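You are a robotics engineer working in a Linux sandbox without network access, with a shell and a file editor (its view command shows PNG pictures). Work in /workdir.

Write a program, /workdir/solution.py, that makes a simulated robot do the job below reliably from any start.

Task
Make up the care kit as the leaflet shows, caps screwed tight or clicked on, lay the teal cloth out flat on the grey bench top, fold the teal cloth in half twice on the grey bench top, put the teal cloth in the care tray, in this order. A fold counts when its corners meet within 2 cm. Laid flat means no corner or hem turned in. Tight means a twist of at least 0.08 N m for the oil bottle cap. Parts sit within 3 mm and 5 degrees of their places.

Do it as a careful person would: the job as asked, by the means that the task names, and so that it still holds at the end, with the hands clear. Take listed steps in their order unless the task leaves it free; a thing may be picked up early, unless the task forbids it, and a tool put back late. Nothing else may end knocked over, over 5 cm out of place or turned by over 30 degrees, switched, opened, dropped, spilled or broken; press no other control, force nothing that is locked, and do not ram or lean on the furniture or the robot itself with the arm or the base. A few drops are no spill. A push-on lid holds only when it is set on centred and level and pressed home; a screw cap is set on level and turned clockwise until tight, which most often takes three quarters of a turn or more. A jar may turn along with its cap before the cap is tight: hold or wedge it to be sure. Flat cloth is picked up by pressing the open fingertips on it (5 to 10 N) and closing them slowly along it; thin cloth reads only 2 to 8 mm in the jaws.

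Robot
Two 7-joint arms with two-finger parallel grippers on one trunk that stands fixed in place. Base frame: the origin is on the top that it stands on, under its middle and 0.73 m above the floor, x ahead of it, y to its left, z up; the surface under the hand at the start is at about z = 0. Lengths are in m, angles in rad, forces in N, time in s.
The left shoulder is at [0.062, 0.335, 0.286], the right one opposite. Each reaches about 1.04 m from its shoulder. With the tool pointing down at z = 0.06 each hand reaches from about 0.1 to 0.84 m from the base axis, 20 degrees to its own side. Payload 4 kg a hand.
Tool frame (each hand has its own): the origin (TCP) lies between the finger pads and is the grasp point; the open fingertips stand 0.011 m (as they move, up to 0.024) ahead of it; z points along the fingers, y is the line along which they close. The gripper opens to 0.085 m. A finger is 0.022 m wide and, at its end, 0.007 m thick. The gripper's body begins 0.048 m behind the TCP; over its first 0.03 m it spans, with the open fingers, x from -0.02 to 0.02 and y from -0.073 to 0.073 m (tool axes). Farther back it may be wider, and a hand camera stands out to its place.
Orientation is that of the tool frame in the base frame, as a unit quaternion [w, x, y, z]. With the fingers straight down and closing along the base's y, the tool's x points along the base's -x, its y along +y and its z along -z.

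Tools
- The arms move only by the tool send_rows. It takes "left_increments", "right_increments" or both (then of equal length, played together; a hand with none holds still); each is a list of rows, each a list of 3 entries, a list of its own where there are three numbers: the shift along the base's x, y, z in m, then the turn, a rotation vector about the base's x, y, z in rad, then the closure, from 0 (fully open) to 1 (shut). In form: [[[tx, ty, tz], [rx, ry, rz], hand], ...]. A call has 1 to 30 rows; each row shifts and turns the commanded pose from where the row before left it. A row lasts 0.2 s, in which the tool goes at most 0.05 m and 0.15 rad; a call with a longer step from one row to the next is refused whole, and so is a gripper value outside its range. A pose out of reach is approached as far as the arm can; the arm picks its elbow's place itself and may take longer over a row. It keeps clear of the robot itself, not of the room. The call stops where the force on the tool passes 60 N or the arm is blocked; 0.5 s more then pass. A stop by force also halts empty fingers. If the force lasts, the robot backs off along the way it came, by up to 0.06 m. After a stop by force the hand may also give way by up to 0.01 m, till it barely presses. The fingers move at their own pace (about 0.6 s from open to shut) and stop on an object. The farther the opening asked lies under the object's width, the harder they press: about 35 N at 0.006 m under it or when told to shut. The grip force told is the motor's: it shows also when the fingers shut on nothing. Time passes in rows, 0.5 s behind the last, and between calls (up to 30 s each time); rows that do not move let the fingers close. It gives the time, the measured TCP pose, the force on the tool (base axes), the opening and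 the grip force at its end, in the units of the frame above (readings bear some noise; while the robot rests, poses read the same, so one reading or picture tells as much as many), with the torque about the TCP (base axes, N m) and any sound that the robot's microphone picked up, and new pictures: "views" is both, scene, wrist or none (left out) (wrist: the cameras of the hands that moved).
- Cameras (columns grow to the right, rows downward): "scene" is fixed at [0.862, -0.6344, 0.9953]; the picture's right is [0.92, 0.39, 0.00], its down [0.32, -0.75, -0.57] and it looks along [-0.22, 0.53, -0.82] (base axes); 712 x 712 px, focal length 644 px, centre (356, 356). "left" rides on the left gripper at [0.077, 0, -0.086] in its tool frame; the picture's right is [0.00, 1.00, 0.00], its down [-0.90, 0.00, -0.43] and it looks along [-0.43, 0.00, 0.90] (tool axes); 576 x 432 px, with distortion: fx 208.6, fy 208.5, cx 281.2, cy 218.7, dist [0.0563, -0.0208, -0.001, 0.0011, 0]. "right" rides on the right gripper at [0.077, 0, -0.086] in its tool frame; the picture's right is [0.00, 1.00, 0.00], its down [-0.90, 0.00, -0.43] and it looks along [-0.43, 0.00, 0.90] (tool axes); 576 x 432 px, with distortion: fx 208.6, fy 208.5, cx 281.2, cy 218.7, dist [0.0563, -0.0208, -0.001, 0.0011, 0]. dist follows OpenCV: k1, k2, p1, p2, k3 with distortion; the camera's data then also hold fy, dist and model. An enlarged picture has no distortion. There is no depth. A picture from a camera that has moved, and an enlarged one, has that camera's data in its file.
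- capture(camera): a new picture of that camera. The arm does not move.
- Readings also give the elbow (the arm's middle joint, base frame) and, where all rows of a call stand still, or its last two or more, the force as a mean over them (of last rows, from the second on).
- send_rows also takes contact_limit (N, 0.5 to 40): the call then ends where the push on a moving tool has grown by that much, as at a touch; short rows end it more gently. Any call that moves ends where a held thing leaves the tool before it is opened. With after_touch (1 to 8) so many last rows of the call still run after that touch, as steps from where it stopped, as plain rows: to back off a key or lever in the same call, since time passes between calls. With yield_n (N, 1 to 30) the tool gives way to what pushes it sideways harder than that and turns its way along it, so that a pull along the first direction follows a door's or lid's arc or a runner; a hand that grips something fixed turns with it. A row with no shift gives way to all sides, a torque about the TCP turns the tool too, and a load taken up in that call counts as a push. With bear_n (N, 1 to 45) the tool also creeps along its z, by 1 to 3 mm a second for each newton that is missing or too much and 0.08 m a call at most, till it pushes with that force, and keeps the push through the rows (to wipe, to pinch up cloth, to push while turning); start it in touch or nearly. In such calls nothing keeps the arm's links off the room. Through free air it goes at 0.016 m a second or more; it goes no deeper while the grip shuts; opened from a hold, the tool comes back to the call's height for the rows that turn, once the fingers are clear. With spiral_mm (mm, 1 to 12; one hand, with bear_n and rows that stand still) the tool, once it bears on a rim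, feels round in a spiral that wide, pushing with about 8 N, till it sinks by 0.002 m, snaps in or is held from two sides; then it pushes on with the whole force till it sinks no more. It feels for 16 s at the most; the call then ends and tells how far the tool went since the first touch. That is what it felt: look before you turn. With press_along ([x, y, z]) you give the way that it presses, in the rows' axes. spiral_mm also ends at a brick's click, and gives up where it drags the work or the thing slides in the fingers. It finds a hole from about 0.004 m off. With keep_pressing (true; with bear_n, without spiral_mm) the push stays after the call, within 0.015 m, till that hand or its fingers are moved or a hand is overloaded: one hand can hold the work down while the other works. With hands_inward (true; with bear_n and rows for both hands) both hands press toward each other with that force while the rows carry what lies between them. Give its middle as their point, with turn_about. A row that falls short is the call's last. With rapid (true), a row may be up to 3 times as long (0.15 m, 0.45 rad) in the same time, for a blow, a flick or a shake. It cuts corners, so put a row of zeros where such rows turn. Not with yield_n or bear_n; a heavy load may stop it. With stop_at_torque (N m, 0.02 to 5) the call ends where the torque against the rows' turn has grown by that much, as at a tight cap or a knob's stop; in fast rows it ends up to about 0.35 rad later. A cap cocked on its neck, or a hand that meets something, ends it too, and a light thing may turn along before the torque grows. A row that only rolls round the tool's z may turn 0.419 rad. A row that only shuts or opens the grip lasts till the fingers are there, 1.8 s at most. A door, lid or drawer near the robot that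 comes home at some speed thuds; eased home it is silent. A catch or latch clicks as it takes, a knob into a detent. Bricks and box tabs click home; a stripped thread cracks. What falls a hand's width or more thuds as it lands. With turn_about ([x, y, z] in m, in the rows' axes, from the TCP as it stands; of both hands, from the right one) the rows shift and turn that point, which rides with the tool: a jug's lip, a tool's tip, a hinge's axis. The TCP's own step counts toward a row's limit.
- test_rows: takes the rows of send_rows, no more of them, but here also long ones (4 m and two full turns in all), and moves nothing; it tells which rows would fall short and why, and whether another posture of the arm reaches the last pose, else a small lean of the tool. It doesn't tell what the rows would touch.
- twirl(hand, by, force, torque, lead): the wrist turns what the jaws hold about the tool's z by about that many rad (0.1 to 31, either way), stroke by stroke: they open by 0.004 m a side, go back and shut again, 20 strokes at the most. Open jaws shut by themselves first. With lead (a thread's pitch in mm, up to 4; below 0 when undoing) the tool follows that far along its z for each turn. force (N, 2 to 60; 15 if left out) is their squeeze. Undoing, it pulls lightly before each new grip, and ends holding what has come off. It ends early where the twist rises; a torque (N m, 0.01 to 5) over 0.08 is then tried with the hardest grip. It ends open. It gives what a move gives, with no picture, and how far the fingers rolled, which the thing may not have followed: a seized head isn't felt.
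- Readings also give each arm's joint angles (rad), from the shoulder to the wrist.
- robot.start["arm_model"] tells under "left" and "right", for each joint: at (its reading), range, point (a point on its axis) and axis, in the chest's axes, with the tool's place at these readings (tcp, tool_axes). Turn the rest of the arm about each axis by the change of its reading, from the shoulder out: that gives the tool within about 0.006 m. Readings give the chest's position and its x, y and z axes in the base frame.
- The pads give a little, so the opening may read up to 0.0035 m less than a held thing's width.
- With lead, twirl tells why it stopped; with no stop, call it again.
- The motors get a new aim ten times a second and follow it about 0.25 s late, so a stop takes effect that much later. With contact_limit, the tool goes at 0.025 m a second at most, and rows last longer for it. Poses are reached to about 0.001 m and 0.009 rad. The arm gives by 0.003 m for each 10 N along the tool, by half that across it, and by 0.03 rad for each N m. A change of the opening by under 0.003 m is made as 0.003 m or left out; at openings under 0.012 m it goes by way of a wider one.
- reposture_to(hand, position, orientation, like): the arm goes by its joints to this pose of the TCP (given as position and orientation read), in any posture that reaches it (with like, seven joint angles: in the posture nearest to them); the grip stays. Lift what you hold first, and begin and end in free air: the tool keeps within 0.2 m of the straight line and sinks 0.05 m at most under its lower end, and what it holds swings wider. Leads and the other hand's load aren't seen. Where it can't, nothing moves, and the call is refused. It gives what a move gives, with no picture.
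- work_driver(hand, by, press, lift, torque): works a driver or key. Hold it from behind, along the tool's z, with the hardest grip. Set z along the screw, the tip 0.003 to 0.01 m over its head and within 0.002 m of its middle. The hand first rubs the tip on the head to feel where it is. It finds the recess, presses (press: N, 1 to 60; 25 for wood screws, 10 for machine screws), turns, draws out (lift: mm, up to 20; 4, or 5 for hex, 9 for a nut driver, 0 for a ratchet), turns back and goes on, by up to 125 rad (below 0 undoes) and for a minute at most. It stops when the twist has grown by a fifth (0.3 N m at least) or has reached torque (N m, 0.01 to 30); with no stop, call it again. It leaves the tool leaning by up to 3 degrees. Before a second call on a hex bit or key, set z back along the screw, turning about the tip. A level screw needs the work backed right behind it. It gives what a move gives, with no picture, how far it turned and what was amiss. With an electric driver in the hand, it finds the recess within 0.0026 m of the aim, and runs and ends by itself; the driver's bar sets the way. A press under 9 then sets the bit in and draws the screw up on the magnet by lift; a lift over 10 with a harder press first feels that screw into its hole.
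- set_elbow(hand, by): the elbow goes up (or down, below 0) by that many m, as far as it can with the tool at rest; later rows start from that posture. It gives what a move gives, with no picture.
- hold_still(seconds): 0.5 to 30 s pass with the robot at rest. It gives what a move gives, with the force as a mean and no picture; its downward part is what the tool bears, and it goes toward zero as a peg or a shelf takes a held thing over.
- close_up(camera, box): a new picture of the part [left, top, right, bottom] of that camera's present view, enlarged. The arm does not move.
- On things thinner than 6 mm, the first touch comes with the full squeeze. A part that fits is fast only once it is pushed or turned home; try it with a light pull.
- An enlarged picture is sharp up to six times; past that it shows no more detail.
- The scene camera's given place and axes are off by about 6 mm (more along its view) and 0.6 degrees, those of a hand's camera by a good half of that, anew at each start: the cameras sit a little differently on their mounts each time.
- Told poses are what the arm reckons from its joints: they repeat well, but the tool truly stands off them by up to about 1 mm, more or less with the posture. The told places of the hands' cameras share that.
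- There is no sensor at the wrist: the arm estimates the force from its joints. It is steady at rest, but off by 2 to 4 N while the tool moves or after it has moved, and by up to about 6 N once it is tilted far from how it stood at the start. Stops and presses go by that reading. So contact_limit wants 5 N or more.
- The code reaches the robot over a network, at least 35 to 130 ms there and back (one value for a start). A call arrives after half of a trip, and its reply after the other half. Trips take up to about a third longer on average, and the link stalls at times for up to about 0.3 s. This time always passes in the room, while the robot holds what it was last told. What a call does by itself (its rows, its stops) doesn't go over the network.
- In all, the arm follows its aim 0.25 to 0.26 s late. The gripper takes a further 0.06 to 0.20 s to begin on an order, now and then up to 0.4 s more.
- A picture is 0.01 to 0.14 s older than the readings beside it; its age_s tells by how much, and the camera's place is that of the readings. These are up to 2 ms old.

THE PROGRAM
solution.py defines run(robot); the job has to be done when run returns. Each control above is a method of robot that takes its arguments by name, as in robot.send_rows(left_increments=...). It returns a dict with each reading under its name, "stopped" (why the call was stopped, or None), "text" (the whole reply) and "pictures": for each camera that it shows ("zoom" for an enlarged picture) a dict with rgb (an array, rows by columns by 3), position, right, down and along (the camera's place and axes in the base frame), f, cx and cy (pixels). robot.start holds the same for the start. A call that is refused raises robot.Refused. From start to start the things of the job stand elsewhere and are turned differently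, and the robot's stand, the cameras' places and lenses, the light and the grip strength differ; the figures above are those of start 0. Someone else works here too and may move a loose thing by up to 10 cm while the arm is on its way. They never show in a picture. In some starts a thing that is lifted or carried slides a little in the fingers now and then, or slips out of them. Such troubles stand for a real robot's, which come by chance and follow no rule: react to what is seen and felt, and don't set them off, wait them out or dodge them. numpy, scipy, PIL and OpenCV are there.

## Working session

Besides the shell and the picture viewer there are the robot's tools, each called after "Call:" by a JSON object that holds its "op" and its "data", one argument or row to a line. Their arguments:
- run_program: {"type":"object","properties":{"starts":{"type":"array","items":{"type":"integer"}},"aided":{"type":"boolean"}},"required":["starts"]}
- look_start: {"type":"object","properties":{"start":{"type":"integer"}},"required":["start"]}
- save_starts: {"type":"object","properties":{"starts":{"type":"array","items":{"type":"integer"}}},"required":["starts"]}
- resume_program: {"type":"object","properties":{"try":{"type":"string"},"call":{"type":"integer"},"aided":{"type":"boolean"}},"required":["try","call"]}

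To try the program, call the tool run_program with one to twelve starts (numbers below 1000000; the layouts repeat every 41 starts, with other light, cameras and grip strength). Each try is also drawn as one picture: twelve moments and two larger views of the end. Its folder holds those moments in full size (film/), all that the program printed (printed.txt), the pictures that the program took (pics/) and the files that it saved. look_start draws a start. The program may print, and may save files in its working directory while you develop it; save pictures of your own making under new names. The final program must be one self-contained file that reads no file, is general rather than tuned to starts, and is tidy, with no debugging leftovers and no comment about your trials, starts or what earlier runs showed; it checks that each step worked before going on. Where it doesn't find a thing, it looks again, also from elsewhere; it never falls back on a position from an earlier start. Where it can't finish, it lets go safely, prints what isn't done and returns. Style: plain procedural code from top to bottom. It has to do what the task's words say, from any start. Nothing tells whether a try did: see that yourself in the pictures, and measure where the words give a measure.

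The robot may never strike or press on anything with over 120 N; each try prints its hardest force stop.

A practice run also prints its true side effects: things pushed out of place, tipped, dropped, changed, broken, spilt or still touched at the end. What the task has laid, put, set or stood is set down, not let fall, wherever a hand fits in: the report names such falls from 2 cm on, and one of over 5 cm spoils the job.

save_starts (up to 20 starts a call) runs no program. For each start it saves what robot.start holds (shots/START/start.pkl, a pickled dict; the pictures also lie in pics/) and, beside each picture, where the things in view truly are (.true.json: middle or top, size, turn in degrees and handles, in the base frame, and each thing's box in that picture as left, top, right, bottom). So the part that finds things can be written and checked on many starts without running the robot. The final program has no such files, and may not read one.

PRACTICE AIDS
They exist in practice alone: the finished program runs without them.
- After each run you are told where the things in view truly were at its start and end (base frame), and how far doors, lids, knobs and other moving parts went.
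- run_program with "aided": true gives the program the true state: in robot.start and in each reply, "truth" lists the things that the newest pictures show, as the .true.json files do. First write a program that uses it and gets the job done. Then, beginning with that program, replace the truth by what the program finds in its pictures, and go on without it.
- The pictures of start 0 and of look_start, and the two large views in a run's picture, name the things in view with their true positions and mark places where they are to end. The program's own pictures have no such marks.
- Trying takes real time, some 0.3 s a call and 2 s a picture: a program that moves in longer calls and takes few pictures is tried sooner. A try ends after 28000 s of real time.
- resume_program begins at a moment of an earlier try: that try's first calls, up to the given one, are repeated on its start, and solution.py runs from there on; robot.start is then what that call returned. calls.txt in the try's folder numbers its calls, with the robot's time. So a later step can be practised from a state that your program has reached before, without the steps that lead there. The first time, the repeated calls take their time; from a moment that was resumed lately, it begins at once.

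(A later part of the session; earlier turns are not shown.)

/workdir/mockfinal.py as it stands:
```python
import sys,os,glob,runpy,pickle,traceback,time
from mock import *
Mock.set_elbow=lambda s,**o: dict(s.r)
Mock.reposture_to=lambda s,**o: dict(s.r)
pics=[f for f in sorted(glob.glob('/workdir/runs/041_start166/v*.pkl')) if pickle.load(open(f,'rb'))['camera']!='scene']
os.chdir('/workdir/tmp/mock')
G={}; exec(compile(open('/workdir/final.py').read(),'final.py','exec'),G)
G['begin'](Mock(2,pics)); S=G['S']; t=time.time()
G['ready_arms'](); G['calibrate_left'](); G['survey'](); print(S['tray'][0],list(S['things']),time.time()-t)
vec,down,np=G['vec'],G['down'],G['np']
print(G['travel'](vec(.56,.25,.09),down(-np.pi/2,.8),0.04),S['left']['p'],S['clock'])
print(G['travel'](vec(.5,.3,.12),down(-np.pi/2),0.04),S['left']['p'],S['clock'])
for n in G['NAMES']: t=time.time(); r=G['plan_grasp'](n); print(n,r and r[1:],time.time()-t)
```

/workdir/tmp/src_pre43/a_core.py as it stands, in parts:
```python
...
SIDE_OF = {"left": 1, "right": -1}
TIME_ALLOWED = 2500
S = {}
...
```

View /workdir/tmp/m.png

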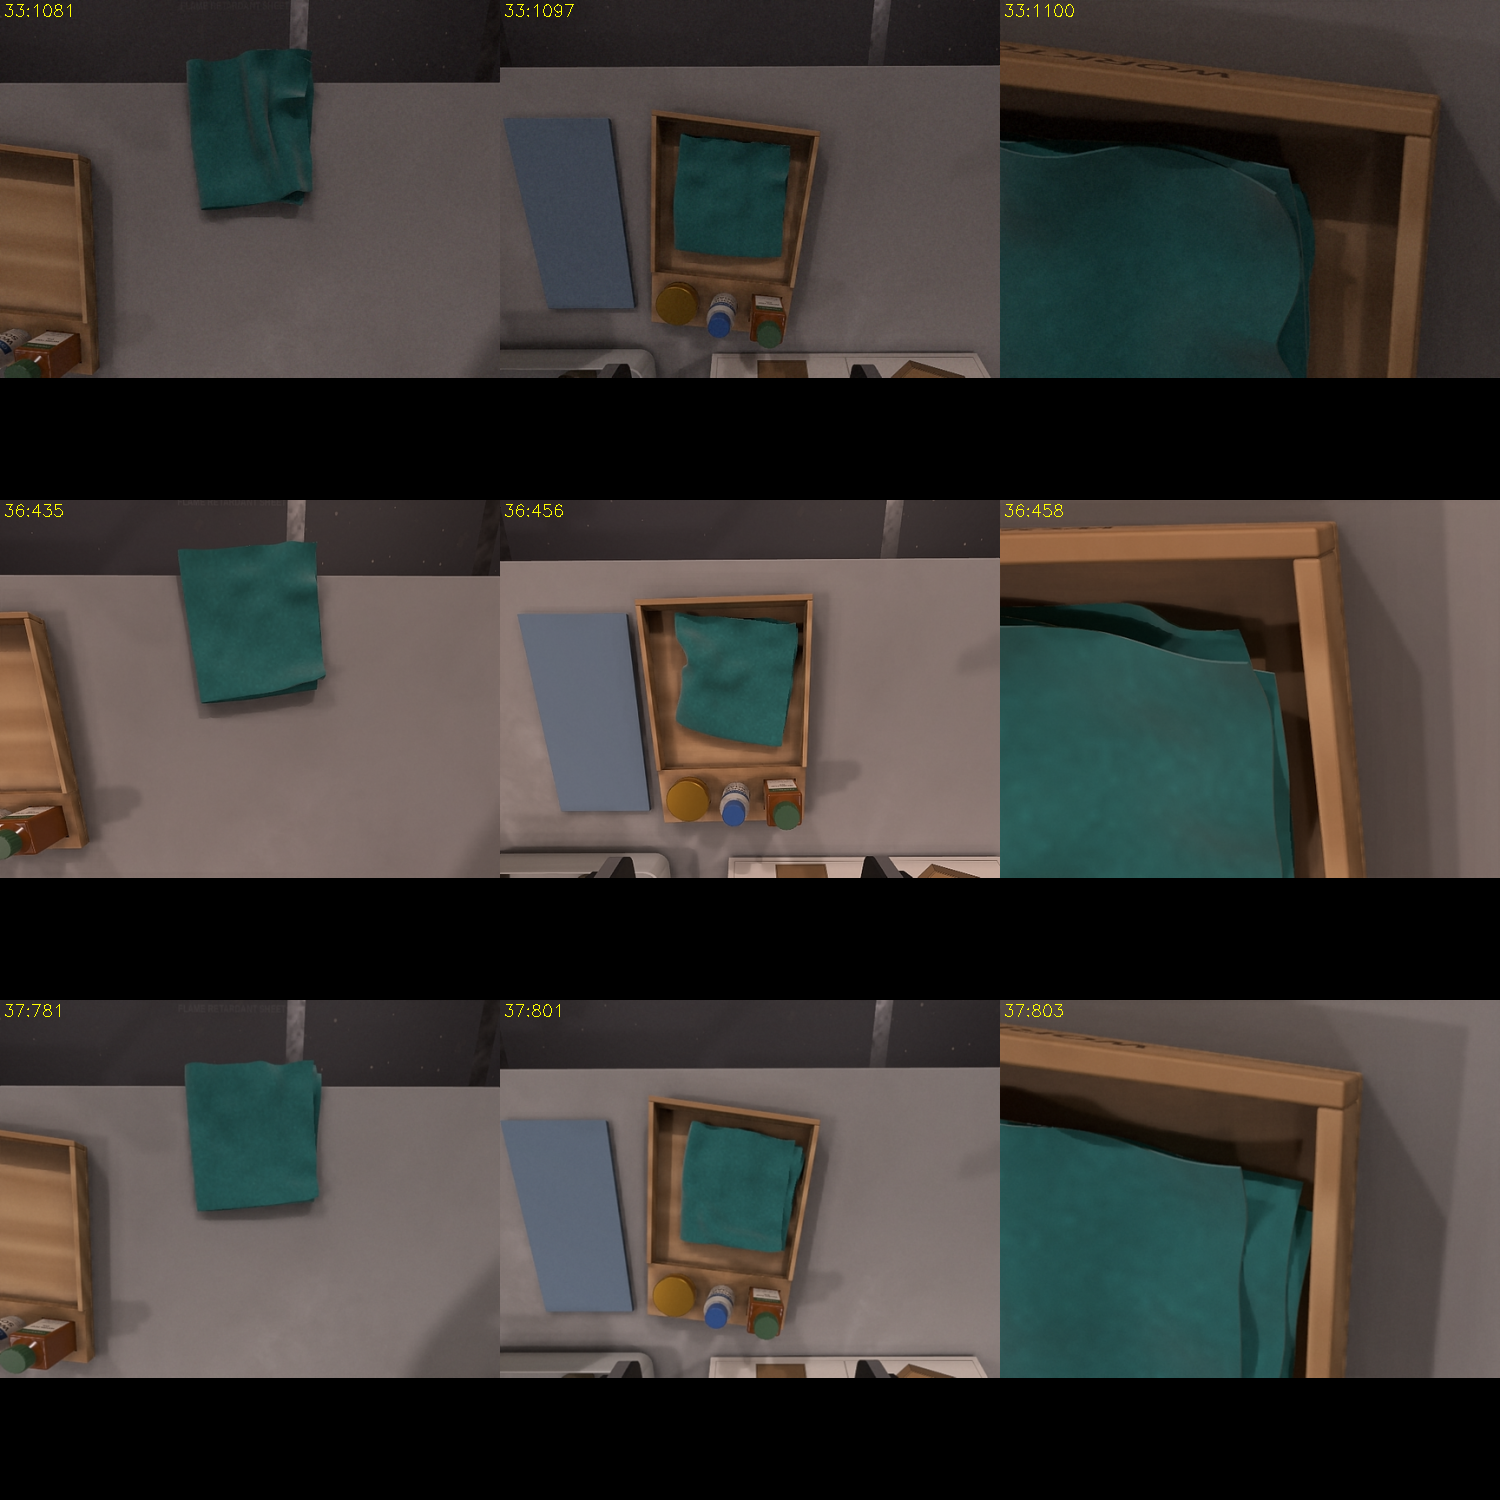

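```bash
cd /workdir; sed -i 's/^TIME_ALLOWED = 2500/TIME_ALLOWED = 5000/' src/a_core.py; python3 strip.py | tail -3; python3 strip.py solution.py | tail -3; cmp final.py solution.py && echo same; diff tmp/tally_042.py solution.py; (timeout 200 python3 mockfinal.py 2>&1 | tail -8); python3 -m pyflakes solution.py 2>&1 | head; grep -nE "trace\(|show\(|open\(|pickle|truth|\bos\b|drawn\(" solution.py; python3 -c "import solution; print(solution.run)"
```

```text
shadows in run {'name'}
long []
2178 lines
shadows in run {'name'}
long []
2178 lines
same
17c17
< TIME_ALLOWED = 2500
---
> TIME_ALLOWED = 5000
497c497
<         pieces = [rings((13.2, 26.9))] if name == LID and c[2] > 0.028 else PIECES[name][name == TIN:]
---
>         pieces = [rings((13.2, 26.9))] if name == LID and c[2] > 0.028 and R[2, 2] > 0.7 else PIECES[name][name == TIN:]
510a511,514
> def turned_over(name, c, R):
>     return c + R[:, 2] * HEIGHT[name], R * (1, -1, -1)
> 
> 
647a652,653
>     if R[2, 2] < -0.99:
>         return turned_over(name, *settled(name, *turned_over(name, c, R), views))
665a672,679
> def lid_depth(face, R, v):
>     """How sharply the lid's inner wall would stand off its floor if this face of it were the open one."""
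>     around = np.array([heading(a) for a in np.arange(60) * np.pi / 30])
>     wall, weight = colours_on(LID, face + (0.0258 * around - 0.006 * EZ) @ R.T, -around @ R.T, v)
>     floor, _ = colours_on(LID, face + (0.022 * around - 0.012 * EZ) @ R.T, R[:, 2], v)
>     return float(np.average(abs(floor[:, 1] - wall[:, 1]), weights=weight ** 2 + 1e-9))
> 
> 
677,678c691,693
<                 evidence += end * weight.mean() * (np.median(ring.max(1)) - np.median(core.max(1)) - 0.2)
<         return (c + R[:, 2] * HEIGHT[name], R * (1, -1, -1)) if evidence > 0.02 else (c, R)
---
>                 hollow = lid_depth(face, end * R, v) if name == LID else np.median(ring.max(1)) - np.median(core.max(1))
>                 evidence += end * weight.mean() * (hollow - 0.2)
>         return turned_over(name, c, R) if evidence > 0.02 else (c, R)
897c912
<     upright = R[2, 2] > 0.9999
---
>     upright = abs(R[2, 2]) > 0.9999
901c916
<     return merit > 0.7
---
>     return merit > (0.4 if name == LID and R[2, 2] < 0.7 else 0.7)
909c924
<     hold = low + BITE_OF[name] * np.cos(lean) + 0.011 * abs(np.sin(lean))
---
>     hold = low + BITE_OF[name] * abs(np.cos(lean)) + 0.011 * abs(np.sin(lean))
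911c926,928
<     if abs(lean) > 1:
---
>     if name == LID and abs(lean) > 2:
>         hold = HEIGHT[name] - hold
>     elif abs(lean) > 1:
934a952,959
> def regrasp_cost(name, c, R):
>     """How hard it is to take a part that lies on its side from its top end."""
>     axes = down(bearing(R[:, 2]), -0.73)
>     places = middle_of(name, c, R) - vec(0.03, 0.09)[:, None, None] * axes[:, 2]
>     clear = room(places + hand_points(2 * RADIUS[name] + 0.02) @ axes.T, (name, "tray", "bench"))
>     return 3 * strain("left", places[1, 0], axes) + 400 * max(0, 0.015 - clear)
> 
> 
945a971,972
>         if aside:
>             clear = min(clear, room(c + points[60:] @ R.T, [name]) + 0.004)
949c976
<             cost += 7 + 3 * strain("left", c + 0.04 * (EZ + R[:, 2]), frame(-R[:, 2] - EZ, np.cross(R[:, 2], EZ)))
---
>             cost += 7 + regrasp_cost(name, c, R)
1002,1003c1029,1031
<             futile = (aside and abs(R[2, 2] - stance_for(grasp)[2, 2]) < 0.05) * 0.3 / (0.015 + norm((c - aside_spot())[:2]))
<             plans.append((cost + futile + ways_to_set(name, grasp, aside, [pose])[0][0], grasp, gap, aside, pose))
---
>             setting, _, stance = ways_to_set(name, grasp, aside, [pose])[0]
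>             futile = (aside and norm(R[:, 2] - stance[:, 2]) < 0.6) * 0.3 / (0.015 + norm((c - aside_spot())[:2]))
>             plans.append((cost + futile + setting, grasp, gap, aside, pose))
1143c1171,1172
<     seen = keep_tray(*fit(tray_edges, *S["tray"], [v], (0.004, 0.003, 0.002, 0.001, 0.0007), (0.005, 0.005, 0.0003, 1e-4, 1e-4, 0.03)))
---
>     tray = fit(tray_edges, *S["tray"], [v], (0.004, 0.003, 0.002, 0.001, 0.0007), (0.005, 0.005, 0.0003, 1e-4, 1e-4, 0.03))
>     keep_tray(*tray)
1145c1174
<     if first_go and not seen:
---
>     if first_go and tray[2] < 0.35:
1238c1267
<     for _ in range(24):
---
>     for _ in range(40):
True [0.56 0.25 0.09] 18.0
True [0.5  0.3  0.12] 19.0
oil bottle (np.float64(0.06178287138590882), False) 0.3366200923919678
soap bottle (np.float64(0.05592292123658972), False) 2.000042200088501
tin (np.float64(0.07408395363953231), False) 1.4330947399139404
oil bottle cap (np.float64(0.04863855109694792), False) 1.708873987197876
soap bottle cap (np.float64(0.04594433200420369), False) 1.8625097274780273
tin lid (np.float64(0.07428352542418003), False) 1.1928009986877441
python3.13: No module named pyflakes
<function run at 0x7ff55ff88400>
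```

```bash
cd /workdir; python3 - <<'E'
import dis,builtins,types,solution
miss=set()
def walk(c):
    for i in dis.get_instructions(c):
        if i.opname=='LOAD_GLOBAL' and not hasattr(solution,i.argval) and not hasattr(builtins,i.argval): miss.add(i.argval)
    for k in c.co_consts:
        if isinstance(k,types.CodeType): walk(k)
walk(compile(open('solution.py').read(),'s','exec')); print('undefined names:',miss)
E
tail -24 solution.py; cp solution.py tmp/final_delivered.py
```

```text
undefined names: set()
            return
    raise Failed("the cloth does not lie neatly folded in the tray")


# ---------------------------------------------------------------- the job

def run(robot):
    begin(robot)
    to_do = ["make up the kit", "fold the cloth and put it in the tray"]
    try:
        ready_arms()
        make_kit()
        to_do.pop(0)
        put_cloth_away()
        to_do = ["check the kit at the end"]
        survey()
        if len(S["placed"]) < len(NAMES):
            raise Failed("no longer in place: " + ", ".join(name for name in NAMES if name not in S["placed"]))
        print("The kit is made up, and the cloth lies folded in the tray.")
    except (Failed, robot.Refused) as failure:
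        if S["held"] and holding(S["held"]):
            set_aside(S["held"])
        part_hands()
        print("Not done: %s (%s)." % ("; ".join(to_do), failure))
```

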